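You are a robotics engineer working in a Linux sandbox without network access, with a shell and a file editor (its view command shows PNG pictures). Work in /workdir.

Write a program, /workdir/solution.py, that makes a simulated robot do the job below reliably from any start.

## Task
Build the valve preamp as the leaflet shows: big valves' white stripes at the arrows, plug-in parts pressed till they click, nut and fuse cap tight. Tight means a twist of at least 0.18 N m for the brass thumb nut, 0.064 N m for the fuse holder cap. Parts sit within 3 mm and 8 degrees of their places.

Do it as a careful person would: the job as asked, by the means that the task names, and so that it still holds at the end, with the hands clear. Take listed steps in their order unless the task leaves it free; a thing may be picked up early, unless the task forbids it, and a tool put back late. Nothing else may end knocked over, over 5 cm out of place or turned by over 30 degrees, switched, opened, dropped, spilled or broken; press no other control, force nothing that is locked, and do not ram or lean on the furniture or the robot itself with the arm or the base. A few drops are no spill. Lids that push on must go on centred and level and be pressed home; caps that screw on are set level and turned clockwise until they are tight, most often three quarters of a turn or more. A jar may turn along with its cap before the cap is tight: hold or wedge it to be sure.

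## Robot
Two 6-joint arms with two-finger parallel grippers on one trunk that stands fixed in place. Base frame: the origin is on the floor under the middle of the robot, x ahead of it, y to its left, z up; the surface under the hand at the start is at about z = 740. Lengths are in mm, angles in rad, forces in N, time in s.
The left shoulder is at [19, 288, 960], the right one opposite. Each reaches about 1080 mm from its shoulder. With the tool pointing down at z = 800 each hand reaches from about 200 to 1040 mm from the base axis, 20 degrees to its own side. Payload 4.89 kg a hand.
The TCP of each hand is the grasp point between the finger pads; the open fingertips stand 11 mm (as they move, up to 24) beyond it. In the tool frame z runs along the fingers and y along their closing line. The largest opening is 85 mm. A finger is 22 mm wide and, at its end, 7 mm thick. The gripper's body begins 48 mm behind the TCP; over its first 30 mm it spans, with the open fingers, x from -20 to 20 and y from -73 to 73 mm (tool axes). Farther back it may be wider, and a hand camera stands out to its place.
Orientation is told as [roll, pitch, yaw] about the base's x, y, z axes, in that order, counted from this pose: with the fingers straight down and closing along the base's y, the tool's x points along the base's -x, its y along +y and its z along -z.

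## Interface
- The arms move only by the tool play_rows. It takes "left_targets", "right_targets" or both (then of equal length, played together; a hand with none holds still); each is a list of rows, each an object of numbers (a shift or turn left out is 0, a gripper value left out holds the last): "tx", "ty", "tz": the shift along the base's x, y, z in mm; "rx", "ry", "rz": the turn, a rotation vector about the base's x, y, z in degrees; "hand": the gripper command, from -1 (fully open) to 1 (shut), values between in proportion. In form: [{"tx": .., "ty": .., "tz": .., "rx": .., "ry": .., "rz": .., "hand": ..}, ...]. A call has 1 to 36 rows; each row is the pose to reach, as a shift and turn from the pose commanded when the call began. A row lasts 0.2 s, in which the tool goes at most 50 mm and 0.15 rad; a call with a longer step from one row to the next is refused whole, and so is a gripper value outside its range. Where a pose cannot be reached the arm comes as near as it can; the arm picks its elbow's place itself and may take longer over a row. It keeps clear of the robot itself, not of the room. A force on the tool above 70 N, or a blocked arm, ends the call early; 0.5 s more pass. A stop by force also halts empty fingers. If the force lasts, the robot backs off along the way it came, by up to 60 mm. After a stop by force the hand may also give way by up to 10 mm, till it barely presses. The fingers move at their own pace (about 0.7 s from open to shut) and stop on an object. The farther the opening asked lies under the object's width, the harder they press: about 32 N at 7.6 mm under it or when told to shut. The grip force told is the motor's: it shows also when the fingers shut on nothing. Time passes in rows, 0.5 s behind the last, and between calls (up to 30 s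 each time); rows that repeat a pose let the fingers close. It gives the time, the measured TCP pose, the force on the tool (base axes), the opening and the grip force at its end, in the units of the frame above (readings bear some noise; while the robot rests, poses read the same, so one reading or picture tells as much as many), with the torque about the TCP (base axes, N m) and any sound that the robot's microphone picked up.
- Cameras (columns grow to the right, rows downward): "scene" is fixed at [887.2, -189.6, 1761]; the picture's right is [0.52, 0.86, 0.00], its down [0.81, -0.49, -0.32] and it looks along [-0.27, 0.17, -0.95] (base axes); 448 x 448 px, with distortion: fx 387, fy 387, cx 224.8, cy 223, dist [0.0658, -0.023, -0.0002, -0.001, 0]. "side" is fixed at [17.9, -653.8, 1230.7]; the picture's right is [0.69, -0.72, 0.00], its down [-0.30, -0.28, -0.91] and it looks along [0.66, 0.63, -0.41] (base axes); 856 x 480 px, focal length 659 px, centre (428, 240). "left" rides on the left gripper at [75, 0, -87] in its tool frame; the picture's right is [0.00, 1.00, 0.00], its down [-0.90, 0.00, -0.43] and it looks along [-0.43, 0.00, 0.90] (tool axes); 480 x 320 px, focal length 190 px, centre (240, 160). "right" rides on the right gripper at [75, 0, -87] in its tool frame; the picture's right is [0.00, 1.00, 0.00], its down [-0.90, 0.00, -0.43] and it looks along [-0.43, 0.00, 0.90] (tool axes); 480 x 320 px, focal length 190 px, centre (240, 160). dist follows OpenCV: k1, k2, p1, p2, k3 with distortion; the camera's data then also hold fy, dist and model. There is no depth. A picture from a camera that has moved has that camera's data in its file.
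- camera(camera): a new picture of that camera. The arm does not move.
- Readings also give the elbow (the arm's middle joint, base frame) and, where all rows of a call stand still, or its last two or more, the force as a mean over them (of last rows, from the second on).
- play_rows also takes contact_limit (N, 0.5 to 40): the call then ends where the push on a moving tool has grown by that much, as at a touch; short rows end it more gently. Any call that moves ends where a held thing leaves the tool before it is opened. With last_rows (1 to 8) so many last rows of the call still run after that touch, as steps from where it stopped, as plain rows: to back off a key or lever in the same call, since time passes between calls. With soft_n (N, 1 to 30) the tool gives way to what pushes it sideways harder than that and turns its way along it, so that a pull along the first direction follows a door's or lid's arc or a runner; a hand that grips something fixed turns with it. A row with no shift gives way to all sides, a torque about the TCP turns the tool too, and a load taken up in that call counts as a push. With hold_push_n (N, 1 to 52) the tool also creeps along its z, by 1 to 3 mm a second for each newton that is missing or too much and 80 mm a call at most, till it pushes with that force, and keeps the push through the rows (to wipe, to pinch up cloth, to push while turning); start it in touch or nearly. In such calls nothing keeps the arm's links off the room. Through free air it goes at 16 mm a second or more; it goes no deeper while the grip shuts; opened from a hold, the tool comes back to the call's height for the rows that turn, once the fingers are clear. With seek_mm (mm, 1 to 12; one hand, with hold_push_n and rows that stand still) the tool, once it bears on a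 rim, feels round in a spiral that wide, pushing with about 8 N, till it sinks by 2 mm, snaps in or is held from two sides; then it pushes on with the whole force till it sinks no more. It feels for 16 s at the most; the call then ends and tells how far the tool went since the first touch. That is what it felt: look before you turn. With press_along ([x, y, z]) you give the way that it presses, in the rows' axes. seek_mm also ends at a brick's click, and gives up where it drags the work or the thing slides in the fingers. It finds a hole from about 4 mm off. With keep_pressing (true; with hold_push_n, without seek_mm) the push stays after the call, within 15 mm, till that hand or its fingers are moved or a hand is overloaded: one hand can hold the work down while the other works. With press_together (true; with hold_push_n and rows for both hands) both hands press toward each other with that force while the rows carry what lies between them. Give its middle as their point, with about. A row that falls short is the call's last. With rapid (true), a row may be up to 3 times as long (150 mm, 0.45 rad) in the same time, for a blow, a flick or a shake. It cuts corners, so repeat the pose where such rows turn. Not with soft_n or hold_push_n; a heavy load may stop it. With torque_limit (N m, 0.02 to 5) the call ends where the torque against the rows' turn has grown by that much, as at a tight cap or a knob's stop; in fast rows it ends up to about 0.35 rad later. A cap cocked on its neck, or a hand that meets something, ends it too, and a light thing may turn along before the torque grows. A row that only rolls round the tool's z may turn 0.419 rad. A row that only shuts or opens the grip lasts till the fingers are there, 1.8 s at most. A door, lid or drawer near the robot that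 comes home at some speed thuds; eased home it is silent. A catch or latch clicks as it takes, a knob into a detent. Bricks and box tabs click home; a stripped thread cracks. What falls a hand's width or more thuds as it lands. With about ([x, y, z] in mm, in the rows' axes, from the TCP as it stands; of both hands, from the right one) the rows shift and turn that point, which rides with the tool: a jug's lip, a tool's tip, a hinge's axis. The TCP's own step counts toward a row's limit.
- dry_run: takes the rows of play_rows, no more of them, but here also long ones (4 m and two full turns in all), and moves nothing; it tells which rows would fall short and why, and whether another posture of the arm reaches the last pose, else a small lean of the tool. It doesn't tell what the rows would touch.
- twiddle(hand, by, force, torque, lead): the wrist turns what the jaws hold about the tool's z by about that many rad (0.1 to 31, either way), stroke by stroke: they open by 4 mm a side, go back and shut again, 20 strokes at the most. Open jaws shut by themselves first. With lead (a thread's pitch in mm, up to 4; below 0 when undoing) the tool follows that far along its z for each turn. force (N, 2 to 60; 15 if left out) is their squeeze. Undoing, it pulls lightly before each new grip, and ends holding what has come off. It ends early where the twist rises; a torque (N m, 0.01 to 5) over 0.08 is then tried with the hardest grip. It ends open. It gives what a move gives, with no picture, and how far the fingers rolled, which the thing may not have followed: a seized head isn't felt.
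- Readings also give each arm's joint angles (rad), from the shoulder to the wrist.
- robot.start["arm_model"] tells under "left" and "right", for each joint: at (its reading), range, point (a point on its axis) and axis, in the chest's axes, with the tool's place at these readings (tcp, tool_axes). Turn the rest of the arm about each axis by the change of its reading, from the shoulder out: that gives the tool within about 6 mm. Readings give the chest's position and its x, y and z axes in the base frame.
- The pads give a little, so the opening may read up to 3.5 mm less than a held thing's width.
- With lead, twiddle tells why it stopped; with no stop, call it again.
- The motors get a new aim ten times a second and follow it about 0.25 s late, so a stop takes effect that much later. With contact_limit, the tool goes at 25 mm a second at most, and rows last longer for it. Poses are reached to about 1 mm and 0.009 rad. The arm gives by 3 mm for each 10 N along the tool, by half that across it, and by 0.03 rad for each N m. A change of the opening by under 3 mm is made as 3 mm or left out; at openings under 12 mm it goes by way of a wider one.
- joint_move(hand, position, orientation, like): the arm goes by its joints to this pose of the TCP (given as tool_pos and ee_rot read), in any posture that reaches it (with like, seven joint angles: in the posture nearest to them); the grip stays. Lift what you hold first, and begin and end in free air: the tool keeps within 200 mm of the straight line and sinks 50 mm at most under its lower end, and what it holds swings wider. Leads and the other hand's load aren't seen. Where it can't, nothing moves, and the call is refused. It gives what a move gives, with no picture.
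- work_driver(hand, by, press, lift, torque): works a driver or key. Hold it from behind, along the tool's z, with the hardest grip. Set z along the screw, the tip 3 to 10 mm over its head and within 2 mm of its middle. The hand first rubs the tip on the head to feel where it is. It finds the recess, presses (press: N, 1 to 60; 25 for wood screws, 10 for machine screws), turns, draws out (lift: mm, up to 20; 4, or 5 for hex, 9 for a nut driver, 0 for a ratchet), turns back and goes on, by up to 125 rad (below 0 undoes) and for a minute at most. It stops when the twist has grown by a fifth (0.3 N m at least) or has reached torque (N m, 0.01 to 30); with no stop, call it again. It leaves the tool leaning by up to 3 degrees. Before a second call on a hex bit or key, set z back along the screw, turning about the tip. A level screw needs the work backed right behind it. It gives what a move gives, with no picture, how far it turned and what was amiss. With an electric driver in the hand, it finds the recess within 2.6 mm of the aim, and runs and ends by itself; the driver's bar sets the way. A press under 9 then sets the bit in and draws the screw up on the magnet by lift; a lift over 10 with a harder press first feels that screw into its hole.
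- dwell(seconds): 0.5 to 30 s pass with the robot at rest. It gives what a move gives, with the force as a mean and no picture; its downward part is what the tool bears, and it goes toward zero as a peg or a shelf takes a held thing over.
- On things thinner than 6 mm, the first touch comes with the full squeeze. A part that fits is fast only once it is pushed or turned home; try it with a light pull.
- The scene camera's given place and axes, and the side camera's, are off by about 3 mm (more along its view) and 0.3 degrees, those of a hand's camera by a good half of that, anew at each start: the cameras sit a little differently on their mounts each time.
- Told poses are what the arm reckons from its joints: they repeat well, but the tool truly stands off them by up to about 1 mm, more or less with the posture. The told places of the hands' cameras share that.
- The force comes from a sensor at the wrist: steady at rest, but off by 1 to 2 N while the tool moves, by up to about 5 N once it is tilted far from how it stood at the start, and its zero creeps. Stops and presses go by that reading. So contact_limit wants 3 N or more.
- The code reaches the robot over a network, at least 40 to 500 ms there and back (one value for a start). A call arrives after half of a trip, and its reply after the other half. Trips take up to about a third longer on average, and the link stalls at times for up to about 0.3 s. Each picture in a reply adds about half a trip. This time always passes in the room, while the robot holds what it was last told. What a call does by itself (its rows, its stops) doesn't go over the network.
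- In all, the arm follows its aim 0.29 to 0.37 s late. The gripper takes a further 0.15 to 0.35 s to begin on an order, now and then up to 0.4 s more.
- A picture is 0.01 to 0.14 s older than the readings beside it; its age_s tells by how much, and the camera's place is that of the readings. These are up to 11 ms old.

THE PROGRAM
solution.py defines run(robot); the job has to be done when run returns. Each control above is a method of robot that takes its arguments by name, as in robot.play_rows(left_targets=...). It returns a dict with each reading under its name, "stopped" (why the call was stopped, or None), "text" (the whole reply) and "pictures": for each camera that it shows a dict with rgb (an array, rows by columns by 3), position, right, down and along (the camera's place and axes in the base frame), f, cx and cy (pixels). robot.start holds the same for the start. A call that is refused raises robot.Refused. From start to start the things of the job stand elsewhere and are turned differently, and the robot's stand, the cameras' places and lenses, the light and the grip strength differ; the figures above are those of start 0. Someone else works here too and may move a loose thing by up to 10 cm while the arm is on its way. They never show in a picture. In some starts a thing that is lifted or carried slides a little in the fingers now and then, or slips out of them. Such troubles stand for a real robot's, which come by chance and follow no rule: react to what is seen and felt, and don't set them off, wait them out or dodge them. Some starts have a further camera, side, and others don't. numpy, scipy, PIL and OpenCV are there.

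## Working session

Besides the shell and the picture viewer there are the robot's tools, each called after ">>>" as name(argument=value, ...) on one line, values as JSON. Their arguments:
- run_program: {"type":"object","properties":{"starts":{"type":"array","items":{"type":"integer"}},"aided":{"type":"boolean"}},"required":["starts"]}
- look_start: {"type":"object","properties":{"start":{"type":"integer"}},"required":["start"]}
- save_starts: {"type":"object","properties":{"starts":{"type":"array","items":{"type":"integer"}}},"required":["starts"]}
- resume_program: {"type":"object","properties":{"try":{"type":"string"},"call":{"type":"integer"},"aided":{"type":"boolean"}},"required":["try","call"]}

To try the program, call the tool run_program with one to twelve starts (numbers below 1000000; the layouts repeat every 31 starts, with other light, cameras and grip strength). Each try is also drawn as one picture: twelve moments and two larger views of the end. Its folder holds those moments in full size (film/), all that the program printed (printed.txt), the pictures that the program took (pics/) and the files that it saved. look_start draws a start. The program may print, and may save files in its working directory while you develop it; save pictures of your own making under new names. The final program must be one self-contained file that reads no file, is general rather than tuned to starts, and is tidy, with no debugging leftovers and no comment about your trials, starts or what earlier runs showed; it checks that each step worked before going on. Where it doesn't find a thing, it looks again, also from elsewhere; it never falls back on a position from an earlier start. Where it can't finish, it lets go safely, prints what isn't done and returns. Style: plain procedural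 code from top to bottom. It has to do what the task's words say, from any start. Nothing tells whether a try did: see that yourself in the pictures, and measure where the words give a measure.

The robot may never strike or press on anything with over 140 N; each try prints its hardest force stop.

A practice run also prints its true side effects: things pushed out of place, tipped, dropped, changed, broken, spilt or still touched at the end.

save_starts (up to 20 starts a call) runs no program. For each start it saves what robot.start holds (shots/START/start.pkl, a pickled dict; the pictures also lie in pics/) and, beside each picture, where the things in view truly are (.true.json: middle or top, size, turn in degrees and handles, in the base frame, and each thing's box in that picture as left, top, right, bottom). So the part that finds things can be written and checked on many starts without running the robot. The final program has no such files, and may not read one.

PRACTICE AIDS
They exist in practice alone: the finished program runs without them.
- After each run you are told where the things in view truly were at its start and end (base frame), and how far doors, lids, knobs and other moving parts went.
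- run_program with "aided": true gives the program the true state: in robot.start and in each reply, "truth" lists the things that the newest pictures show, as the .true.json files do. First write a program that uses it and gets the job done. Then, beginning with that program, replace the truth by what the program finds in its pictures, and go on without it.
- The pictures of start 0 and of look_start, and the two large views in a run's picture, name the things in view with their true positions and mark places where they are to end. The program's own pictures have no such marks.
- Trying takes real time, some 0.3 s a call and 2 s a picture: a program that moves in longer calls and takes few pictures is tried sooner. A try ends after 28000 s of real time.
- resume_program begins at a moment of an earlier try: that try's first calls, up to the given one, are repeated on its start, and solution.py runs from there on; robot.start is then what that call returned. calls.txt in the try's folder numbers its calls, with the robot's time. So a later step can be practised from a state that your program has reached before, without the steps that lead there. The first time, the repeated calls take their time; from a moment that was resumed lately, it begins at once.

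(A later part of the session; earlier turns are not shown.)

>>> run_program(starts=[156,157,158,159,162,163,165,168,173,174,178,180], aided=true)

```text
start 156: the program ran to its end; ended at 1349 s after 808 calls; force stops 0; side effects: none; picture: runs/018_start156/film.png
truly, at the start (base frame, mm): preamp chassis middle [465.0, -60.0, 800.0], turned -90.0 degrees; rubber transformer pad middle [540.0, 160.0, 763.0], turned -90.0 degrees; ring transformer middle [256.0, 241.0, 762.0], turned -60.0 degrees; steel clamp disc middle [540.0, 260.0, 764.0], turned -90.0 degrees; cartridge fuse middle [325.0, 30.0, 765.0], turned -90.0 degrees; brass thumb nut middle [475.0, 322.0, 755.0], turned 98.0 degrees; rectifier valve middle [529.0, -352.0, 779.0], turned -150.0 degrees; output valve middle [570.0, -278.0, 764.0], turned -5.0 degrees; output valve middle [577.0, -485.0, 763.0], turned -168.0 degrees; small input valve middle [496.0, -279.0, 777.0], turned -167.0 degrees; valve shield middle [370.0, -247.0, 780.0], turned 135.0 degrees; small input valve middle [394.0, -333.0, 777.0], turned -40.0 degrees; valve shield middle [286.0, -197.0, 780.0], turned -127.0 degrees; filter capacitor middle [635.0, 271.0, 752.0], turned 88.0 degrees; filter capacitor middle [340.0, 196.0, 771.0], turned -105.0 degrees; fuse holder cap middle [266.0, -39.0, 761.0], turned 21.0 degrees
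truly, at the end (base frame, mm): preamp chassis middle [466.0, -60.0, 800.0], turned -90.0 degrees; rubber transformer pad middle [509.0, 39.0, 799.0], turned -138.0 degrees; ring transformer middle [509.0, 40.0, 816.0], turned 176.0 degrees; steel clamp disc middle [509.0, 40.0, 834.0], turned -148.0 degrees; cartridge fuse middle [425.0, 60.0, 813.0], turned -120.0 degrees; brass thumb nut middle [509.0, 40.0, 843.0], turned 9.0 degrees; rectifier valve middle [511.0, -40.0, 850.0], turned -90.0 degrees; output valve middle [511.0, -105.0, 843.0], turned -90.0 degrees; output valve middle [511.0, -168.0, 843.0], turned -90.0 degrees; small input valve middle [431.0, -137.0, 827.0], turned -120.0 degrees; valve shield middle [431.0, -88.0, 828.0], turned 180.0 degrees; small input valve middle [431.0, -88.0, 827.0], turned 50.0 degrees; valve shield middle [431.0, -137.0, 828.0], turned -148.0 degrees; filter capacitor middle [431.0, -39.0, 819.0], turned 140.0 degrees; filter capacitor middle [431.0, 8.0, 819.0], turned -165.0 degrees; fuse holder cap middle [426.0, 60.0, 821.0], turned 90.0 degrees
the preamp is built

start 157: the program ran to its end; ended at 1426 s after 827 calls; force stops 0; side effects: none; picture: runs/018_start157/film.png
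truly, at the start (base frame, mm): preamp chassis middle [681.0, -40.0, 800.0], turned -135.0 degrees; rubber transformer pad middle [889.0, 64.0, 763.0], turned -135.0 degrees; ring transformer middle [887.0, 162.0, 764.0], turned 48.0 degrees; steel clamp disc middle [960.0, 135.0, 764.0], turned -135.0 degrees; cartridge fuse middle [645.0, 123.0, 765.0], turned -135.0 degrees; brass thumb nut middle [886.0, 260.0, 755.0], turned -167.0 degrees; rectifier valve middle [476.0, -272.0, 768.0], turned 149.0 degrees; output valve middle [542.0, -172.0, 764.0], turned -154.0 degrees; output valve middle [437.0, -371.0, 764.0], turned -146.0 degrees; small input valve middle [515.0, -178.0, 779.0], turned -135.0 degrees; valve shield middle [504.0, -336.0, 780.0], turned 140.0 degrees; small input valve middle [444.0, -173.0, 759.0], turned 21.0 degrees; valve shield middle [453.0, -31.0, 780.0], turned -177.0 degrees; filter capacitor middle [1006.0, 180.0, 771.0], turned 141.0 degrees; filter capacitor middle [772.0, 191.0, 771.0], turned 120.0 degrees; fuse holder cap middle [552.0, 66.0, 761.0], turned -126.0 degrees
truly, at the end (base frame, mm): preamp chassis middle [682.0, -40.0, 800.0], turned -135.0 degrees; rubber transformer pad middle [783.0, 0.0, 799.0], turned -150.0 degrees; ring transformer middle [782.0, 1.0, 816.0], turned 18.0 degrees; steel clamp disc middle [783.0, 1.0, 834.0], turned -156.0 degrees; cartridge fuse middle [738.0, 74.0, 813.0], turned -163.0 degrees; brass thumb nut middle [783.0, 1.0, 843.0], turned 129.0 degrees; rectifier valve middle [728.0, -57.0, 850.0], turned -135.0 degrees; output valve middle [638.0, -148.0, 843.0], turned -135.0 degrees; output valve middle [682.0, -104.0, 843.0], turned -134.0 degrees; small input valve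 middle [603.0, -70.0, 827.0], turned -116.0 degrees; valve shield middle [603.0, -70.0, 828.0], turned -179.0 degrees; small input valve middle [637.0, -35.0, 827.0], turned 15.0 degrees; valve shield middle [637.0, -35.0, 828.0], turned -161.0 degrees; filter capacitor middle [672.0, 0.0, 819.0], turned 142.0 degrees; filter capacitor middle [705.0, 33.0, 819.0], turned 88.0 degrees; fuse holder cap middle [738.0, 74.0, 821.0], turned -137.0 degrees
the preamp is built

start 158: the program ran to its end; ended at 1393 s after 828 calls; force stops 0; side effects: none; picture: runs/018_start158/film.png
truly, at the start (base frame, mm): preamp chassis middle [515.0, 40.0, 800.0], turned -90.0 degrees; rubber transformer pad middle [590.0, 260.0, 763.0], turned -90.0 degrees; ring transformer middle [310.0, 290.0, 763.0], turned -44.0 degrees; steel clamp disc middle [590.0, 360.0, 764.0], turned -90.0 degrees; cartridge fuse middle [375.0, 130.0, 765.0], turned -90.0 degrees; brass thumb nut middle [481.0, 283.0, 755.0], turned -75.0 degrees; rectifier valve middle [505.0, -329.0, 768.0], turned 86.0 degrees; output valve middle [630.0, -186.0, 764.0], turned -153.0 degrees; output valve middle [653.0, -351.0, 785.0], turned 174.0 degrees; small input valve middle [518.0, -189.0, 777.0], turned 79.0 degrees; valve shield middle [683.0, -279.0, 755.0], turned 97.0 degrees; small input valve middle [456.0, -291.0, 777.0], turned -33.0 degrees; valve shield middle [411.0, -362.0, 780.0], turned -13.0 degrees; filter capacitor middle [366.0, 388.0, 771.0], turned -67.0 degrees; filter capacitor middle [369.0, 162.0, 771.0], turned -6.0 degrees; fuse holder cap middle [299.0, 60.0, 751.0], turned -95.0 degrees
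truly, at the end (base frame, mm): preamp chassis middle [514.0, 40.0, 800.0], turned -90.0 degrees; rubber transformer pad middle [558.0, 140.0, 799.0], turned -134.0 degrees; ring transformer middle [557.0, 139.0, 816.0], turned -167.0 degrees; steel clamp disc middle [557.0, 141.0, 834.0], turned -136.0 degrees; brass thumb nut middle [557.0, 140.0, 843.0], turned -155.0 degrees; rectifier valve middle [559.0, 60.0, 850.0], turned -89.0 degrees; output valve middle [560.0, -68.0, 843.0], turned -89.0 degrees; output valve middle [559.0, -5.0, 843.0], turned -90.0 degrees; small input valve middle [480.0, -37.0, 827.0], turned 124.0 degrees; valve shield middle [480.0, -37.0, 828.0], turned -60.0 degrees; small input valve middle [479.0, 12.0, 827.0], turned 42.0 degrees; valve shield middle [479.0, 12.0, 828.0], turned 79.0 degrees; filter capacitor middle [479.0, 108.0, 819.0], turned -66.0 degrees; filter capacitor middle [479.0, 61.0, 819.0], turned -96.0 degrees; fuse holder cap middle [474.0, 160.0, 821.0], turned -106.0 degrees; large gain knob middle [475.0, -84.0, 810.0], turned 96.0 degrees
the preamp is built

start 159: the program ran to its end; ended at 1383 s after 795 calls; force stops 0; side effects: none; picture: runs/018_start159/film.png
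truly, at the start (base frame, mm): preamp chassis middle [567.0, 88.0, 800.0], turned -91.0 degrees; rubber transformer pad middle [644.0, 307.0, 763.0], turned -91.0 degrees; ring transformer middle [356.0, 122.0, 762.0], turned -15.0 degrees; steel clamp disc middle [646.0, 407.0, 764.0], turned -91.0 degrees; cartridge fuse middle [428.0, 179.0, 765.0], turned -91.0 degrees; brass thumb nut middle [464.0, 367.0, 755.0], turned -118.0 degrees; rectifier valve middle [669.0, -131.0, 768.0], turned 162.0 degrees; output valve middle [723.0, -60.0, 755.0], turned 149.0 degrees; output valve middle [667.0, -291.0, 764.0], turned -24.0 degrees; small input valve middle [599.0, -100.0, 777.0], turned -150.0 degrees; valve shield middle [561.0, -287.0, 780.0], turned -87.0 degrees; small input valve middle [493.0, -176.0, 777.0], turned 34.0 degrees; valve shield middle [415.0, -120.0, 780.0], turned -131.0 degrees; filter capacitor middle [734.0, 180.0, 752.0], turned 90.0 degrees; filter capacitor middle [441.0, 235.0, 771.0], turned 137.0 degrees; fuse holder cap middle [427.0, 99.0, 761.0], turned -91.0 degrees
truly, at the end (base frame, mm): preamp chassis middle [567.0, 88.0, 800.0], turned -91.0 degrees; rubber transformer pad middle [611.0, 187.0, 799.0], turned -136.0 degrees; ring transformer middle [612.0, 187.0, 816.0], turned -47.0 degrees; steel clamp disc middle [611.0, 187.0, 834.0], turned -136.0 degrees; cartridge fuse middle [528.0, 208.0, 813.0], turned -122.0 degrees; brass thumb nut middle [611.0, 187.0, 843.0], turned 154.0 degrees; rectifier valve middle [612.0, 107.0, 850.0], turned -90.0 degrees; output valve middle [611.0, 42.0, 843.0], turned -90.0 degrees; output valve middle [611.0, -21.0, 843.0], turned -90.0 degrees; small input valve middle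 [532.0, 60.0, 827.0], turned -61.0 degrees; valve shield middle [531.0, 11.0, 828.0], turned -12.0 degrees; small input valve middle [531.0, 11.0, 827.0], turned 78.0 degrees; valve shield middle [532.0, 60.0, 828.0], turned -62.0 degrees; filter capacitor middle [532.0, 109.0, 819.0], turned 160.0 degrees; filter capacitor middle [533.0, 156.0, 819.0], turned 90.0 degrees; fuse holder cap middle [528.0, 208.0, 821.0], turned -113.0 degrees
the preamp is built

start 162: the program ran to its end; ended at 1591 s after 978 calls; force stops 0; side effects: none; picture: runs/018_start162/film.png
truly, at the start (base frame, mm): preamp chassis middle [567.0, 35.0, 800.0], turned -91.0 degrees; rubber transformer pad middle [646.0, 253.0, 763.0], turned -91.0 degrees; ring transformer middle [373.0, 80.0, 764.0], turned 1.0 degrees; steel clamp disc middle [648.0, 353.0, 764.0], turned -91.0 degrees; cartridge fuse middle [429.0, 127.0, 765.0], turned -91.0 degrees; brass thumb nut middle [487.0, 313.0, 755.0], turned 85.0 degrees; rectifier valve middle [743.0, -286.0, 760.0], turned 141.0 degrees; output valve middle [633.0, -182.0, 795.0], turned -121.0 degrees; output valve middle [734.0, -365.0, 755.0], turned 35.0 degrees; small input valve middle [526.0, -198.0, 777.0], turned -69.0 degrees; valve shield middle [448.0, -153.0, 780.0], turned -55.0 degrees; small input valve middle [588.0, -255.0, 777.0], turned 168.0 degrees; valve shield middle [403.0, -78.0, 780.0], turned -40.0 degrees; filter capacitor middle [436.0, 396.0, 771.0], turned -109.0 degrees; filter capacitor middle [425.0, 328.0, 771.0], turned 92.0 degrees; fuse holder cap middle [339.0, 23.0, 751.0], turned -91.0 degrees
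truly, at the end (base frame, mm): preamp chassis middle [567.0, 34.0, 800.0], turned -91.0 degrees; rubber transformer pad middle [612.0, 133.0, 799.0], turned -126.0 degrees; ring transformer middle [611.0, 135.0, 816.0], turned -30.0 degrees; steel clamp disc middle [611.0, 134.0, 834.0], turned -137.0 degrees; cartridge fuse middle [529.0, 155.0, 813.0], turned -124.0 degrees; brass thumb nut middle [612.0, 134.0, 843.0], turned 13.0 degrees; rectifier valve middle [612.0, 54.0, 850.0], turned -90.0 degrees; output valve middle [611.0, -74.0, 843.0], turned -90.0 degrees; output valve middle [611.0, -11.0, 843.0], turned -91.0 degrees; small input valve middle [531.0, -42.0, 827.0], turned -13.0 degrees; valve shield middle [448.0, -153.0, 780.0], turned -55.0 degrees; small input valve middle [532.0, 7.0, 827.0], turned -17.0 degrees; valve shield middle [403.0, -78.0, 780.0], turned -40.0 degrees; filter capacitor middle [532.0, 56.0, 819.0], turned 146.0 degrees; filter capacitor middle [533.0, 103.0, 819.0], turned 41.0 degrees; fuse holder cap middle [529.0, 155.0, 821.0], turned -25.0 degrees
the rectifier did not go home
the output slipped out of the fingers
the output has moved
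the knob slipped out of the fingers
the knob has moved
the knob was not gripped
the knob was not gripped
the knob was not gripped
the knob was not gripped
the knob was not gripped
the knob was not gripped
not done: knob at gain, shield at input1, shield at input2

start 163: the program ran to its end; ended at 1424 s after 864 calls; force stops 0; side effects: none; picture: runs/018_start163/film.png
truly, at the start (base frame, mm): preamp chassis middle [470.0, -57.0, 800.0], turned -91.0 degrees; rubber transformer pad middle [549.0, 161.0, 763.0], turned -91.0 degrees; ring transformer middle [468.0, 347.0, 764.0], turned -143.0 degrees; steel clamp disc middle [551.0, 261.0, 764.0], turned -91.0 degrees; cartridge fuse middle [331.0, 35.0, 765.0], turned -91.0 degrees; brass thumb nut middle [363.0, 313.0, 755.0], turned 86.0 degrees; rectifier valve middle [589.0, -335.0, 769.0], turned 5.0 degrees; output valve middle [474.0, -256.0, 764.0], turned -144.0 degrees; output valve middle [491.0, -407.0, 764.0], turned -16.0 degrees; small input valve middle [433.0, -305.0, 777.0], turned 77.0 degrees; valve shield middle [306.0, -343.0, 780.0], turned -109.0 degrees; small input valve middle [401.0, -385.0, 777.0], turned 139.0 degrees; valve shield middle [591.0, -412.0, 780.0], turned 22.0 degrees; filter capacitor middle [236.0, 101.0, 752.0], turned 90.0 degrees; filter capacitor middle [352.0, 186.0, 771.0], turned 92.0 degrees; fuse holder cap middle [250.0, -74.0, 751.0], turned -80.0 degrees
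truly, at the end (base frame, mm): preamp chassis middle [470.0, -57.0, 800.0], turned -91.0 degrees; rubber transformer pad middle [515.0, 42.0, 799.0], turned -139.0 degrees; ring transformer middle [515.0, 42.0, 816.0], turned 156.0 degrees; steel clamp disc middle [515.0, 43.0, 834.0], turned -151.0 degrees; cartridge fuse middle [432.0, 63.0, 813.0], turned -123.0 degrees; brass thumb nut middle [515.0, 42.0, 843.0], turned 55.0 degrees; rectifier valve middle [515.0, -38.0, 850.0], turned -91.0 degrees; output valve middle [513.0, -166.0, 843.0], turned -90.0 degrees; output valve middle [514.0, -103.0, 843.0], turned -91.0 degrees; small input valve middle [433.0, -134.0, 827.0], turned 121.0 degrees; valve shield middle [434.0, -85.0, 828.0], turned -110.0 degrees; small input valve middle [434.0, -85.0, 827.0], turned -131.0 degrees; valve shield middle [433.0, -134.0, 828.0], turned 95.0 degrees; filter capacitor middle [435.0, -36.0, 819.0], turned 116.0 degrees; filter capacitor middle [436.0, 11.0, 819.0], turned 31.0 degrees; fuse holder cap middle [432.0, 63.0, 821.0], turned -116.0 degrees
the rectifier has moved
the preamp is built

start 165: the program ran to its end; ended at 1220 s after 798 calls; force stops 0; side effects: none; picture: runs/018_start165/film.png
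truly, at the start (base frame, mm): preamp chassis middle [512.0, 67.0, 800.0], turned -94.0 degrees; rubber transformer pad middle [540.0, 310.0, 763.0], turned -90.0 degrees; ring transformer middle [259.0, 109.0, 763.0], turned -109.0 degrees; steel clamp disc middle [540.0, 410.0, 764.0], turned -90.0 degrees; cartridge fuse middle [325.0, 180.0, 765.0], turned -90.0 degrees; brass thumb nut middle [409.0, 450.0, 755.0], turned -59.0 degrees; rectifier valve middle [570.0, -190.0, 768.0], turned 38.0 degrees; output valve middle [612.0, -132.0, 761.0], turned -92.0 degrees; output valve middle [601.0, -258.0, 785.0], turned 98.0 degrees; small input valve middle [487.0, -170.0, 777.0], turned -113.0 degrees; valve shield middle [414.0, -239.0, 780.0], turned 164.0 degrees; small input valve middle [475.0, -234.0, 777.0], turned -72.0 degrees; valve shield middle [300.0, 9.0, 780.0], turned -70.0 degrees; filter capacitor middle [360.0, 173.0, 771.0], turned 66.0 degrees; filter capacitor middle [286.0, 430.0, 771.0], turned -131.0 degrees; fuse holder cap middle [372.0, 94.0, 761.0], turned 3.0 degrees
truly, at the end (base frame, mm): preamp chassis middle [512.0, 67.0, 800.0], turned -94.0 degrees; rubber transformer pad middle [563.0, 164.0, 799.0], turned -139.0 degrees; ring transformer middle [562.0, 164.0, 816.0], turned -157.0 degrees; steel clamp disc middle [563.0, 164.0, 834.0], turned -139.0 degrees; cartridge fuse middle [481.0, 190.0, 813.0], turned -48.0 degrees; brass thumb nut middle [562.0, 164.0, 843.0], turned -150.0 degrees; rectifier valve middle [559.0, 84.0, 850.0], turned -94.0 degrees; output valve middle [549.0, -44.0, 843.0], turned -94.0 degrees; output valve middle [554.0, 19.0, 843.0], turned -93.0 degrees; small input valve middle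 [472.0, -7.0, 827.0], turned -73.0 degrees; valve shield middle [472.0, -7.0, 828.0], turned -110.0 degrees; small input valve middle [475.0, 42.0, 827.0], turned -2.0 degrees; valve shield middle [475.0, 42.0, 828.0], turned -78.0 degrees; filter capacitor middle [482.0, 137.0, 819.0], turned 15.0 degrees; filter capacitor middle [479.0, 91.0, 819.0], turned -113.0 degrees; fuse holder cap middle [481.0, 190.0, 821.0], turned -20.0 degrees
the capacitor may have moved
the capacitor has moved
the preamp is built

start 168: the program ran to its end; ended at 1357 s after 754 calls; force stops 0; side effects: none; picture: runs/018_start168/film.png
truly, at the start (base frame, mm): preamp chassis middle [491.0, 56.0, 800.0], turned 97.0 degrees; rubber transformer pad middle [540.0, 260.0, 763.0], turned -90.0 degrees; ring transformer middle [497.0, 450.0, 764.0], turned 158.0 degrees; steel clamp disc middle [540.0, 360.0, 764.0], turned -90.0 degrees; cartridge fuse middle [325.0, 130.0, 765.0], turned -90.0 degrees; brass thumb nut middle [384.0, 392.0, 755.0], turned 43.0 degrees; rectifier valve middle [663.0, -261.0, 759.0], turned -26.0 degrees; output valve middle [605.0, -173.0, 785.0], turned -35.0 degrees; output valve middle [655.0, -336.0, 755.0], turned -143.0 degrees; small input valve middle [525.0, -211.0, 777.0], turned -1.0 degrees; valve shield middle [385.0, -360.0, 780.0], turned -167.0 degrees; small input valve middle [476.0, -236.0, 777.0], turned -120.0 degrees; valve shield middle [304.0, -150.0, 780.0], turned -72.0 degrees; filter capacitor middle [469.0, 276.0, 771.0], turned -34.0 degrees; filter capacitor middle [385.0, 440.0, 771.0], turned 173.0 degrees; fuse holder cap middle [328.0, 82.0, 761.0], turned 167.0 degrees
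truly, at the end (base frame, mm): preamp chassis middle [492.0, 56.0, 800.0], turned 97.0 degrees; rubber transformer pad middle [462.0, -48.0, 799.0], turned 173.0 degrees; ring transformer middle [462.0, -48.0, 816.0], turned 74.0 degrees; steel clamp disc middle [461.0, -48.0, 834.0], turned -160.0 degrees; cartridge fuse middle [546.0, -58.0, 813.0], turned -143.0 degrees; brass thumb nut middle [461.0, -48.0, 843.0], turned -11.0 degrees; rectifier valve middle [449.0, 31.0, 850.0], turned 96.0 degrees; output valve middle [434.0, 158.0, 843.0], turned 98.0 degrees; output valve middle [442.0, 95.0, 843.0], turned 97.0 degrees; small input valve middle [523.0, 88.0, 827.0], turned 37.0 degrees; valve shield middle [517.0, 137.0, 828.0], turned -56.0 degrees; small input valve middle [517.0, 137.0, 827.0], turned -53.0 degrees; valve shield middle [523.0, 88.0, 828.0], turned -36.0 degrees; filter capacitor middle [535.0, -7.0, 819.0], turned -86.0 degrees; filter capacitor middle [529.0, 40.0, 819.0], turned 90.0 degrees; fuse holder cap middle [546.0, -58.0, 821.0], turned 101.0 degrees
the preamp is built

start 173: the program ran to its end; ended at 1488 s after 844 calls; force stops 0; side effects: none; picture: runs/018_start173/film.png
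truly, at the start (base frame, mm): preamp chassis middle [616.0, 59.0, 800.0], turned -90.0 degrees; rubber transformer pad middle [692.0, 279.0, 763.0], turned -90.0 degrees; ring transformer middle [407.0, 109.0, 762.0], turned 108.0 degrees; steel clamp disc middle [693.0, 379.0, 764.0], turned -90.0 degrees; cartridge fuse middle [477.0, 150.0, 765.0], turned -90.0 degrees; brass thumb nut middle [524.0, 445.0, 755.0], turned -168.0 degrees; rectifier valve middle [704.0, -197.0, 769.0], turned 92.0 degrees; output valve middle [675.0, -117.0, 764.0], turned -72.0 degrees; output valve middle [619.0, -307.0, 764.0], turned 11.0 degrees; small input valve middle [532.0, -149.0, 777.0], turned 9.0 degrees; valve shield middle [474.0, 21.0, 780.0], turned 167.0 degrees; small input valve middle [559.0, -208.0, 777.0], turned -167.0 degrees; valve shield middle [491.0, -301.0, 780.0], turned -88.0 degrees; filter capacitor middle [612.0, 315.0, 771.0], turned 59.0 degrees; filter capacitor middle [769.0, 233.0, 752.0], turned -91.0 degrees; fuse holder cap middle [475.0, 103.0, 761.0], turned 96.0 degrees
truly, at the end (base frame, mm): preamp chassis middle [616.0, 59.0, 800.0], turned -90.0 degrees; rubber transformer pad middle [660.0, 158.0, 799.0], turned -120.0 degrees; ring transformer middle [659.0, 158.0, 816.0], turned 86.0 degrees; steel clamp disc middle [660.0, 158.0, 834.0], turned -134.0 degrees; cartridge fuse middle [577.0, 179.0, 813.0], turned -121.0 degrees; brass thumb nut middle [660.0, 159.0, 843.0], turned 105.0 degrees; rectifier valve middle [661.0, 79.0, 850.0], turned -90.0 degrees; output valve middle [661.0, -49.0, 843.0], turned -91.0 degrees; output valve middle [661.0, 14.0, 843.0], turned -91.0 degrees; small input valve middle [581.0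, 31.0, 827.0], turned 62.0 degrees; valve shield middle [581.0, -18.0, 828.0], turned 107.0 degrees; small input valve middle [581.0, -18.0, 827.0], turned -123.0 degrees; valve shield middle [581.0, 31.0, 828.0], turned -13.0 degrees; filter capacitor middle [582.0, 127.0, 819.0], turned 14.0 degrees; filter capacitor middle [581.0, 80.0, 819.0], turned -147.0 degrees; fuse holder cap middle [577.0, 179.0, 821.0], turned 56.0 degrees
the capacitor slipped out of the fingers
the preamp is built

start 174: the program ran to its end; ended at 1997 s after 1076 calls; force stops 0; side effects: none; picture: runs/018_start174/film.png
truly, at the start (base frame, mm): preamp chassis middle [616.0, 6.0, 800.0], turned 91.0 degrees; rubber transformer pad middle [640.0, 210.0, 763.0], turned -90.0 degrees; ring transformer middle [411.0, 373.0, 764.0], turned 117.0 degrees; steel clamp disc middle [640.0, 310.0, 764.0], turned -90.0 degrees; cartridge fuse middle [425.0, 80.0, 765.0], turned -90.0 degrees; brass thumb nut middle [502.0, 323.0, 755.0], turned -27.0 degrees; rectifier valve middle [635.0, -300.0, 802.0], turned -50.0 degrees; output valve middle [547.0, -167.0, 764.0], turned 103.0 degrees; output valve middle [574.0, -382.0, 764.0], turned -166.0 degrees; small input valve middle [465.0, -219.0, 777.0], turned 104.0 degrees; valve shield middle [396.0, -217.0, 780.0], turned -25.0 degrees; small input valve middle [485.0, -356.0, 759.0], turned -26.0 degrees; valve shield middle [430.0, -255.0, 764.0], turned -21.0 degrees; filter capacitor middle [451.0, 170.0, 771.0], turned 79.0 degrees; filter capacitor middle [371.0, 52.0, 771.0], turned 18.0 degrees; fuse holder cap middle [400.0, -28.0, 761.0], turned 135.0 degrees
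truly, at the end (base frame, mm): preamp chassis middle [616.0, 6.0, 800.0], turned 91.0 degrees; rubber transformer pad middle [574.0, -94.0, 799.0], turned -149.0 degrees; ring transformer middle [573.0, -94.0, 816.0], turned 45.0 degrees; steel clamp disc middle [574.0, -95.0, 834.0], turned -149.0 degrees; cartridge fuse middle [657.0, -114.0, 813.0], turned -135.0 degrees; brass thumb nut middle [574.0, -95.0, 843.0], turned -135.0 degrees; rectifier valve middle [572.0, -15.0, 850.0], turned 91.0 degrees; output valve middle [570.0, 113.0, 843.0], turned 90.0 degrees; output valve middle [571.0, 50.0, 843.0], turned 91.0 degrees; small input valve middle [651.0, 83.0, 827.0], turned 165.0 degrees; valve shield middle [651.0, 34.0, 828.0], turned 37.0 degrees; small input valve middle [651.0, 34.0, 827.0], turned 166.0 degrees; valve shield middle [573.0, 218.0, 780.0], turned -15.0 degrees; filter capacitor middle [652.0, -62.0, 819.0], turned 34.0 degrees; filter capacitor middle [652.0, -15.0, 819.0], turned -55.0 degrees; fuse holder cap middle [657.0, -114.0, 821.0], turned 160.0 degrees
the shield did not go home
the shield did not go home
the shield did not go home
the shield did not go home
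the shield did not go home
the shield did not go home
the shield did not go home
the shield did not go home
not done: shield at input2

start 178: the program ran to its end; ended at 1223 s after 762 calls; force stops 0; side effects: none; picture: runs/018_start178/film.png
truly, at the start (base frame, mm): preamp chassis middle [521.0, 96.0, 800.0], turned -91.0 degrees; rubber transformer pad middle [601.0, 314.0, 763.0], turned -91.0 degrees; ring transformer middle [519.0, 339.0, 764.0], turned 33.0 degrees; steel clamp disc middle [604.0, 414.0, 764.0], turned -91.0 degrees; cartridge fuse middle [383.0, 190.0, 765.0], turned -91.0 degrees; brass thumb nut middle [462.0, 501.0, 755.0], turned -78.0 degrees; rectifier valve middle [583.0, -195.0, 802.0], turned -51.0 degrees; output valve middle [650.0, -120.0, 785.0], turned 108.0 degrees; output valve middle [617.0, -311.0, 764.0], turned -58.0 degrees; small input valve middle [473.0, -105.0, 777.0], turned 113.0 degrees; valve shield middle [400.0, -90.0, 780.0], turned -4.0 degrees; small input valve middle [456.0, -173.0, 777.0], turned -82.0 degrees; valve shield middle [367.0, -205.0, 780.0], turned 51.0 degrees; filter capacitor middle [437.0, 391.0, 771.0], turned -112.0 degrees; filter capacitor middle [390.0, 425.0, 771.0], turned -69.0 degrees; fuse holder cap middle [334.0, 102.0, 761.0], turned -162.0 degrees
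truly, at the end (base frame, mm): preamp chassis middle [521.0, 97.0, 800.0], turned -92.0 degrees; rubber transformer pad middle [567.0, 196.0, 799.0], turned -138.0 degrees; ring transformer middle [566.0, 196.0, 816.0], turned -13.0 degrees; steel clamp disc middle [567.0, 196.0, 834.0], turned -137.0 degrees; cartridge fuse middle [484.0, 219.0, 813.0], turned -138.0 degrees; brass thumb nut middle [566.0, 196.0, 843.0], turned 159.0 degrees; rectifier valve middle [566.0, 116.0, 850.0], turned -91.0 degrees; output valve middle [563.0, -12.0, 843.0], turned -91.0 degrees; output valve middle [564.0, 51.0, 843.0], turned -91.0 degrees; small input valve middle [484.0, 21.0, 827.0], turned 160.0 degrees; valve shield middle [484.0, 21.0, 828.0], turned 73.0 degrees; small input valve middle [485.0, 70.0, 827.0], turned -35.0 degrees; valve shield middle [485.0, 70.0, 828.0], turned 121.0 degrees; filter capacitor middle [486.0, 119.0, 819.0], turned 143.0 degrees; filter capacitor middle [488.0, 166.0, 819.0], turned -130.0 degrees; fuse holder cap middle [484.0, 218.0, 821.0], turned 163.0 degrees
the preamp is built

start 180: the program ran to its end; ended at 1392 s after 793 calls; force stops 0; side effects: none; picture: runs/018_start180/film.png
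truly, at the start (base frame, mm): preamp chassis middle [563.0, -110.0, 800.0], turned -91.0 degrees; rubber transformer pad middle [642.0, 108.0, 763.0], turned -91.0 degrees; ring transformer middle [692.0, 294.0, 764.0], turned -79.0 degrees; steel clamp disc middle [644.0, 208.0, 764.0], turned -91.0 degrees; cartridge fuse middle [425.0, -18.0, 765.0], turned -91.0 degrees; brass thumb nut middle [458.0, 169.0, 755.0], turned 56.0 degrees; rectifier valve middle [701.0, -293.0, 763.0], turned 121.0 degrees; output valve middle [588.0, -344.0, 764.0], turned -159.0 degrees; output valve middle [552.0, -455.0, 764.0], turned -57.0 degrees; small input valve middle [539.0, -325.0, 779.0], turned -91.0 degrees; valve shield middle [578.0, -518.0, 780.0], turned -132.0 degrees; small input valve middle [513.0, -377.0, 777.0], turned -130.0 degrees; valve shield middle [486.0, -307.0, 780.0], turned 85.0 degrees; filter capacitor middle [615.0, 293.0, 771.0], turned -124.0 degrees; filter capacitor middle [446.0, 44.0, 771.0], turned 77.0 degrees; fuse holder cap middle [390.0, -114.0, 761.0], turned -157.0 degrees
truly, at the end (base frame, mm): preamp chassis middle [563.0, -110.0, 800.0], turned -91.0 degrees; rubber transformer pad middle [608.0, -11.0, 799.0], turned -137.0 degrees; ring transformer middle [608.0, -10.0, 816.0], turned -140.0 degrees; steel clamp disc middle [609.0, -11.0, 834.0], turned -138.0 degrees; cartridge fuse middle [526.0, 11.0, 813.0], turned -62.0 degrees; brass thumb nut middle [608.0, -11.0, 843.0], turned -19.0 degrees; rectifier valve middle [609.0, -91.0, 850.0], turned -91.0 degrees; output valve middle [606.0, -219.0, 843.0], turned -91.0 degrees; output valve middle [608.0, -156.0, 843.0], turned -91.0 degrees; small input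 valve middle [527.0, -186.0, 827.0], turned -47.0 degrees; valve shield middle [527.0, -186.0, 828.0], turned -43.0 degrees; small input valve middle [528.0, -137.0, 827.0], turned -102.0 degrees; valve shield middle [528.0, -137.0, 828.0], turned 114.0 degrees; filter capacitor middle [529.0, -88.0, 819.0], turned 145.0 degrees; filter capacitor middle [530.0, -41.0, 819.0], turned 46.0 degrees; fuse holder cap middle [526.0, 11.0, 821.0], turned -160.0 degrees
the preamp is built
```

```bash
cd /workdir; python3 dev/rep.py 018 | cut -c1-170; cat dev/seg.sh
```

```text
156 L1 ['#### end t 1349.4'] stripe -2.1/0 1.0/0 -3.8/0 minfound chassis 0.61 refit 0.36
     rect:recti@371 sits False
     filter2:capac@585 way round 0.
157 L2 ['#### end t 1426.2'] stripe -0.6/0 -0.3/0 -1.3/0 minfound chassis 0.55 refit 0.37
     @93 put_down est
158 L3 ['#### end t 1392.8'] stripe -0.8/0 1.2/0 -4.1/0 minfound chassis 0.64 refit 0.44
     fuse:cap@282 put_down est
159 L4 ['#### end t 1383.3'] stripe -1.4/0 -1.0/0 0.4/0 minfound chassis 0.61 refit 0.41
     filter2:capac@574 way round 0.
162 L7 ['#### end t 1591.4'] stripe -5.9/0 0.8/0 1.0/0 minfound chassis 0.67 refit 0.38
     rect:recti@370 leave_or_lift the rectifier did not go home
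     out2:outpu@497 STOP stopped in row 6 (right hand): the held thing left the tool 
     out2:outpu@497 take the output slipped out of the fingers
     out2:outpu@508 install the output has moved
     gain:knob@770 STOP stopped in row 6 (right hand): the held thing left the tool 
     gain:knob@770 take the knob slipped out of the fingers
     gain:knob@782 install the knob has moved
     gain:knob@816 close_on the knob was not gripped
     gain:knob@826 put_down est
     gain:knob@859 close_on the knob was not gripped
     gain:knob@860 short:persist/draw_back/shift_by
     gain:knob@881 close_on the knob was not gripped
     gain:knob@913 put_down est
     gain:knob@944 close_on the knob was not gripped
     gain:knob@945 short:persist/draw_back/shift_by
     gain:knob@966 close_on the knob was not gripped
     gain:knob@967 short:clear_away/draw_back/shift_by
     gain:knob@976 put_down est
163 L8 ['#### end t 1423.7'] stripe -1.1/0 2.0/0 0.3/1 minfound chassis 0.58 refit 0.34
     fuse:cap@281 put_down est
     rect:recti@347 install the rectifier has moved
     rect:recti@418 sits False
165 L10 ['#### end t 1220.4'] stripe 1.3/0 0.4/1 -7.3/0 minfound chassis 0.54 refit 0.34
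     rect:recti@370 sits False
     filter2:capac@566 take the capacitor may have moved
     filter2:capac@574 install the capacitor has moved
168 L13 ['#### end t 1356.5'] stripe 1.2/-1 1.9/0 -1.9/0 minfound chassis 0.52 refit 0.39
173 L18 ['#### end t 1488.2'] stripe 1.2/0 -5.2/0 -0.3/0 minfound chassis 0.69 refit 0.37
     rect:recti@368 sits False
     out2:outpu@476 put_down est
     filter2:capac@602 STOP stopped in row 5 (left hand): the held thing left the tool 
     filter2:capac@602 take the capacitor slipped out of the fingers
174 L19 ['#### end t 1997.4'] stripe -1.0/0 1.1/0 -2.0/0 minfound chassis 0.66 refit 0.4
     bolt:nut@220 sits False
     out2:outpu@455 put_down est
     input2:shiel@836 leave_or_lift the shield did not go home
     input2:shiel@898 put_down est
     input2:shiel@937 leave_or_lift the shield did not go home
     input2:shiel@997 put_down est
     input2:shiel@1038 leave_or_lift the shield did not go home
     input2:shiel@1074 put_down est
178 L23 ['#### end t 1223.4'] stripe -1.4/0 8.4/0 -4.5/0 minfound chassis 0.63 refit 0.39
     @92 put_down est
180 L25 ['#### end t 1392.0'] stripe -1.6/0 -1.0/0 0.5/0 minfound chassis 0.64 refit 0.39
     rect:recti@367 sits False
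# seg.sh run from to : log lines between calls
awk -v a=$2 -v b=$3 '/^[0-9]+ /{n=$1} n>=a&&n<=b' /workdir/runs/$1/log.txt | cut -c1-${4:-260}
```

```bash
cd /workdir && bash dev/seg.sh 018_start174 770 870 240 | grep -v "^      \|camera\|look_from\|show/" | head -70
```

```text
770  lower/feel_towards/shift_by {'contact_limit': 4} t 1319.3 real 2780 STOP stopped in row 3 (right hand): the force on the tool changed by as much as was asked 
771  lower/feel_towards/shift_by {'contact_limit': 4} t 1320.3 real 2783  
# lower False right shield intool [-1.   0.8 36.9] [  0.3  -0.5 -57.3] foot -0.3 est [650.3  33.2 827.7] tilt 0.3 true [650.0, 33.0, 830.0] tilt 2 yaw 36.0 err [ 0.3  0.2 -2.3] errtool [-0.4  0.1  2.3]
772  seat/g/push {'hold_push_n': 24, 'press_along': [0, 0, -1]} t 1322.9 real 2791  ['heard: snap']
# push True right shield intool [-1.   0.8 36.9] [  0.3  -0.5 -57.3] foot -4.5 est [651.9  34.9 823.5] tilt 0.7 true [651.0, 34.0, 828.0] tilt 0 yaw 37.0 err [ 0.9  0.9 -4.5] errtool [-1.2  0.4  4.5]
773  let_go/relax/shift_by  t 1323.9 real 2794  
774  leave_or_lift/let_go/set_grip  t 1325.7 real 2798  
775  leave_or_lift/let_go/shift_by  t 1327.1 real 2799  
# sits True
# done shield input1 est [650.5  33.3 827.9] tilt 0.0 true [651.0, 34.0, 828.0] tilt 0 yaw 37.0 err [-0.5 -0.7 -0.1]
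#### install shield input2 call 776 t 1327.1
# loose 1 missed []
785 dry_run g/plan_grip/can_reach  t None real 2817  ['every row is in reach']
# grip shield right room 7.0 gap 7 lean 0 score 1.74 ev 0.10 est [ 429.4 -256.2  763.6] tilt 89.9 true [430.0, -255.0, 764.0] tilt 90 yaw -21.0 err [-0.6 -1.2 -0.4]
786  take/travel/move  t 1340.4 real 2819  
788  close_on/feel_towards/shift_by {'contact_limit': 6} t 1343.2 real 2823  
789  g/close_on/set_grip  t 1345.2 real 2826  
# close_on  right shield intool [ 7.1 -0.  14.6] [57.3  0.  -0.1] foot -33.5 est [ 429.4 -256.2  763.6] tilt 89.9 true [430.0, -255.0, 764.0] tilt 90 yaw -21.0 err [-0.6 -1.2 -0.4] errtool [-1.3 -0.1  0.4]
790  g/take/shift_by  t 1347.2 real 2829  
# take  right shield intool [ 7.1 -0.  14.6] [57.3  0.  -0.1] foot 26.5 est [ 429.2 -256.2  823.6] tilt 89.9 true [429.0, -255.0, 824.0] tilt 90 yaw -21.0 err [ 0.2 -1.2 -0.4] errtool [-1.   0.6  0.4]
# refit found 0.76
# way round 0.10 -> 0.00 flipped False
# show  right shield intool [ 8.2 -0.  15. ] [57.3 -0.  -0.1] foot 216.0 est [475.7 -14.9 997.5] tilt 120.0 true [475.0, -15.0, 998.0] tilt 60 yaw 110.0 err [ 0.7  0.1 -0.5] errtool [ 0.7 -0.3  0.4]
803  g/hand_over/move  t 1369.2 real 2868  
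804  g/hand_over/move  t 1371.1 real 2871  
805  g/hand_over/move  t 1372.5 real 2873  
806  close_on/feel_towards/shift_by {'contact_limit': 6} t 1374.7 real 2876  
807  g/close_on/set_grip  t 1376.7 real 2879  
# close_on  right shield intool [ 8.2 -0.  15. ] [57.3 -0.  -0.1] foot 182.4 est [ 470.7  -11.9 1001.3] tilt 45.0 true [470.0, -12.0, 1002.0] tilt 135 yaw 68.0 err [ 0.7  0.1 -0.7] errtool [-0.4  0.7  0.6]
# close_on  left shield intool [ 0.3  0.  34.4] [ -0.2   0.  -57.3] foot 182.3 est [ 470.1  -11.7 1001.2] tilt 45.0 true [470.0, -12.0, 1002.0] tilt 135 yaw 68.0 err [ 0.1  0.3 -0.8] errtool [0.8 0.1 0.4]
808  hand_over/let_go/set_grip  t 1378.1 real 2881  
809  hand_over/let_go/shift_by  t 1379.9 real 2884  
# hand_over  left shield intool [ 0.3  0.  34.4] [ -0.2   0.  -57.3] foot 182.5 est [ 471.   -11.7 1001.4] tilt 45.0 true [471.0, -12.0, 1002.0] tilt 135 yaw 68.0 err [-0.   0.3 -0.6] errtool [ 0.6 -0.1  0.2]
# refit found 0.67
# show  left shield intool [-0.7 -0.4 34.2] [  0.2   0.2 -57.3] foot 183.1 est [ 469.6  -11.3 1002.1] tilt 44.7 true [470.0, -12.0, 1002.0] tilt 135 yaw -52.0 err [-0.4  0.7  0.1] errtool [-0.6 -0.  -0.6]
823  bring_to_site/park/move  t 1400.4 real 2921  
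824  bring_to_site/travel/move  t 1404.8 real 2929  
825  bring_to_site/travel/move  t 1406.0 real 2931  
# chassis 0.77 [615.6   4.6 796.9] 90.69
827  bring_to_site/align/move  t 1407.5 real 2935  
828  bring_to_site/align/move  t 1408.7 real 2936  
829  bring_to_site/align/move  t 1409.8 real 2938  
# bring_to_site  left shield intool [-0.7 -0.4 34.2] [  0.2   0.2 -57.3] foot 68.8 est [649.2  81.9 896.8] tilt 0.2 true [650.0, 82.0, 896.0] tilt 180 yaw 120.0 err [-0.8 -0.1  0.8] errtool [ 0.5 -0.6 -0.8]
830  lower/feel_towards/shift_by {'contact_limit': 4} t 1411.5 real 2941 STOP stopped in row 1 (left hand): the force on the tool changed by as much as was asked 
831  lower/feel_towards/shift_by {'contact_limit': 4} t 1412.6 real 2945 STOP stopped in row 1 (left hand): the force on the tool changed by as much as was asked 
# lower False left shield intool [-0.7 -0.4 34.2] [  0.2   0.2 -57.3] foot 55.4 est [649.5  82.4 883.4] tilt 0.2 true [650.0, 83.0, 883.0] tilt 180 yaw 120.0 err [-0.5 -0.6  0.4] errtool [-0.1 -0.8 -0.4]
832  seat/g/push {'hold_push_n': 9, 'press_along': [0, 0, -1], 'seek_mm': 4} t 1430.0 real 3001  ['the left tool went since the first touch: [-0.1, -1.8, -1.5]']
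# push False left shield intool [-0.7 -0.4 34.2] [  0.2   0.2 -57.3] foot 53.7 est [649.8  81.1 881.7] tilt 1.0 true [650.0, 81.0, 883.0] tilt 178 yaw 119.0 err [-0.2  0.1 -1.3] errtool [ 0.2 -0.2  1.3]
833  lower/feel_towards/shift_by {'contact_limit': 4} t 1431.1 real 3004 STOP stopped in row 1 (left hand): the force on the tool changed by as much as was asked 
# lower False left shield intool [-0.7 -0.4 34.2] [  0.2   0.2 -57.3] foot 53.6 est [650.1  80.4 881.6] tilt 1.0 true [651.0, 81.0, 883.0] tilt 177 yaw 119.0 err [-0.9 -0.6 -1.4] errtool [ 0.2 -1.1  1.4]
834  seat/g/push {'hold_push_n': 9, 'press_along': [0, 0, -1], 'seek_mm': 4} t 1448.5 real 3057  ['the left tool went since the first touch: [2.0, 2.0, -1.2]']
# push False left shield intool [-0.7 -0.4 34.2] [  0.2   0.2 -57.3] foot 52.5 est [651.6  81.6 880.5] tilt 0.4 true [652.0, 82.0, 883.0] tilt 177 yaw 115.0 err [-0.4 -0.4 -2.5] errtool [-0.1 -0.6  2.5]
835  lower/feel_towards/shift_by {'contact_limit': 4} t 1449.6 real 3061 STOP stopped in row 1 (left hand): the force on the tool changed by as much as was asked 
# lower False left shield intool [-0.7 -0.4 34.2] [  0.2   0.2 -57.3] foot 52.5 est [651.4  81.4 880.5] tilt 0.4 true [652.0, 82.0, 883.0] tilt 177 yaw 115.0 err [-0.6 -0.6 -2.5] errtool [-0.1 -0.9  2.5]
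836  g/leave_or_lift/shift_by  t 1451.2 real 3064  
#! TROUBLE in leave_or_lift the shield did not go home
837  persist/draw_back/shift_by  t 1452.2 real 3066  
#### install shield input2 call 837 t 1452.2
# refit found 0.70
# show  left shield intool [-0.6 -0.5 32.8] [ -1.9   0.5 -57.3] foot 184.0 est [ 469.7   -9.6 1002.5] tilt 45.9 true [470.0, -9.0, 1003.0] tilt 134 yaw -49.0 err [-0.3 -0.6 -0.5] errtool [-0.2  0.3  0.7]
850  bring_to_site/park/move  t 1471.8 real 3100  
851  bring_to_site/travel/move  t 1476.3 real 3107  
852  bring_to_site/travel/move  t 1477.5 real 3109  
# chassis 0.75 [615.5   4.4 796.9] 90.66
854  bring_to_site/align/move  t 1478.9 real 3112  
# bring_to_site  left shield intool [-0.6 -0.5 32.8] [ -1.9   0.5 -57.3] foot 68.2 est [649.5  81.9 896.2] tilt 0.1 true [650.0, 82.0, 897.0] tilt 180 yaw 121.0 err [-0.5 -0.1 -0.8] errtool [ 0.3 -0.5  0.8]
855  lower/feel_towards/shift_by {'contact_limit': 4} t 1480.5 real 3115 STOP stopped in row 1 (left hand): the force on the tool changed by as much as was asked 
856  lower/feel_towards/shift_by {'contact_limit': 4} t 1481.7 real 3119 STOP stopped in row 1 (left hand): the force on the tool changed by as much as was asked 
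# lower False left shield intool [-0.6 -0.5 32.8] [ -1.9   0.5 -57.3] foot 54.2 est [649.7  82.5 882.2] tilt 0.1 true [650.0, 83.0, 883.0] tilt 180 yaw 121.0 err [-0.3 -0.5 -0.8] errtool [-0.1 -0.5  0.8]
857  seat/g/push {'hold_push_n': 9, 'press_along': [0, 0, -1], 'seek_mm': 4} t 1499.1 real 3172  ['the left tool went since the first touch: [-1.8, -1.1, -1.4]']
```

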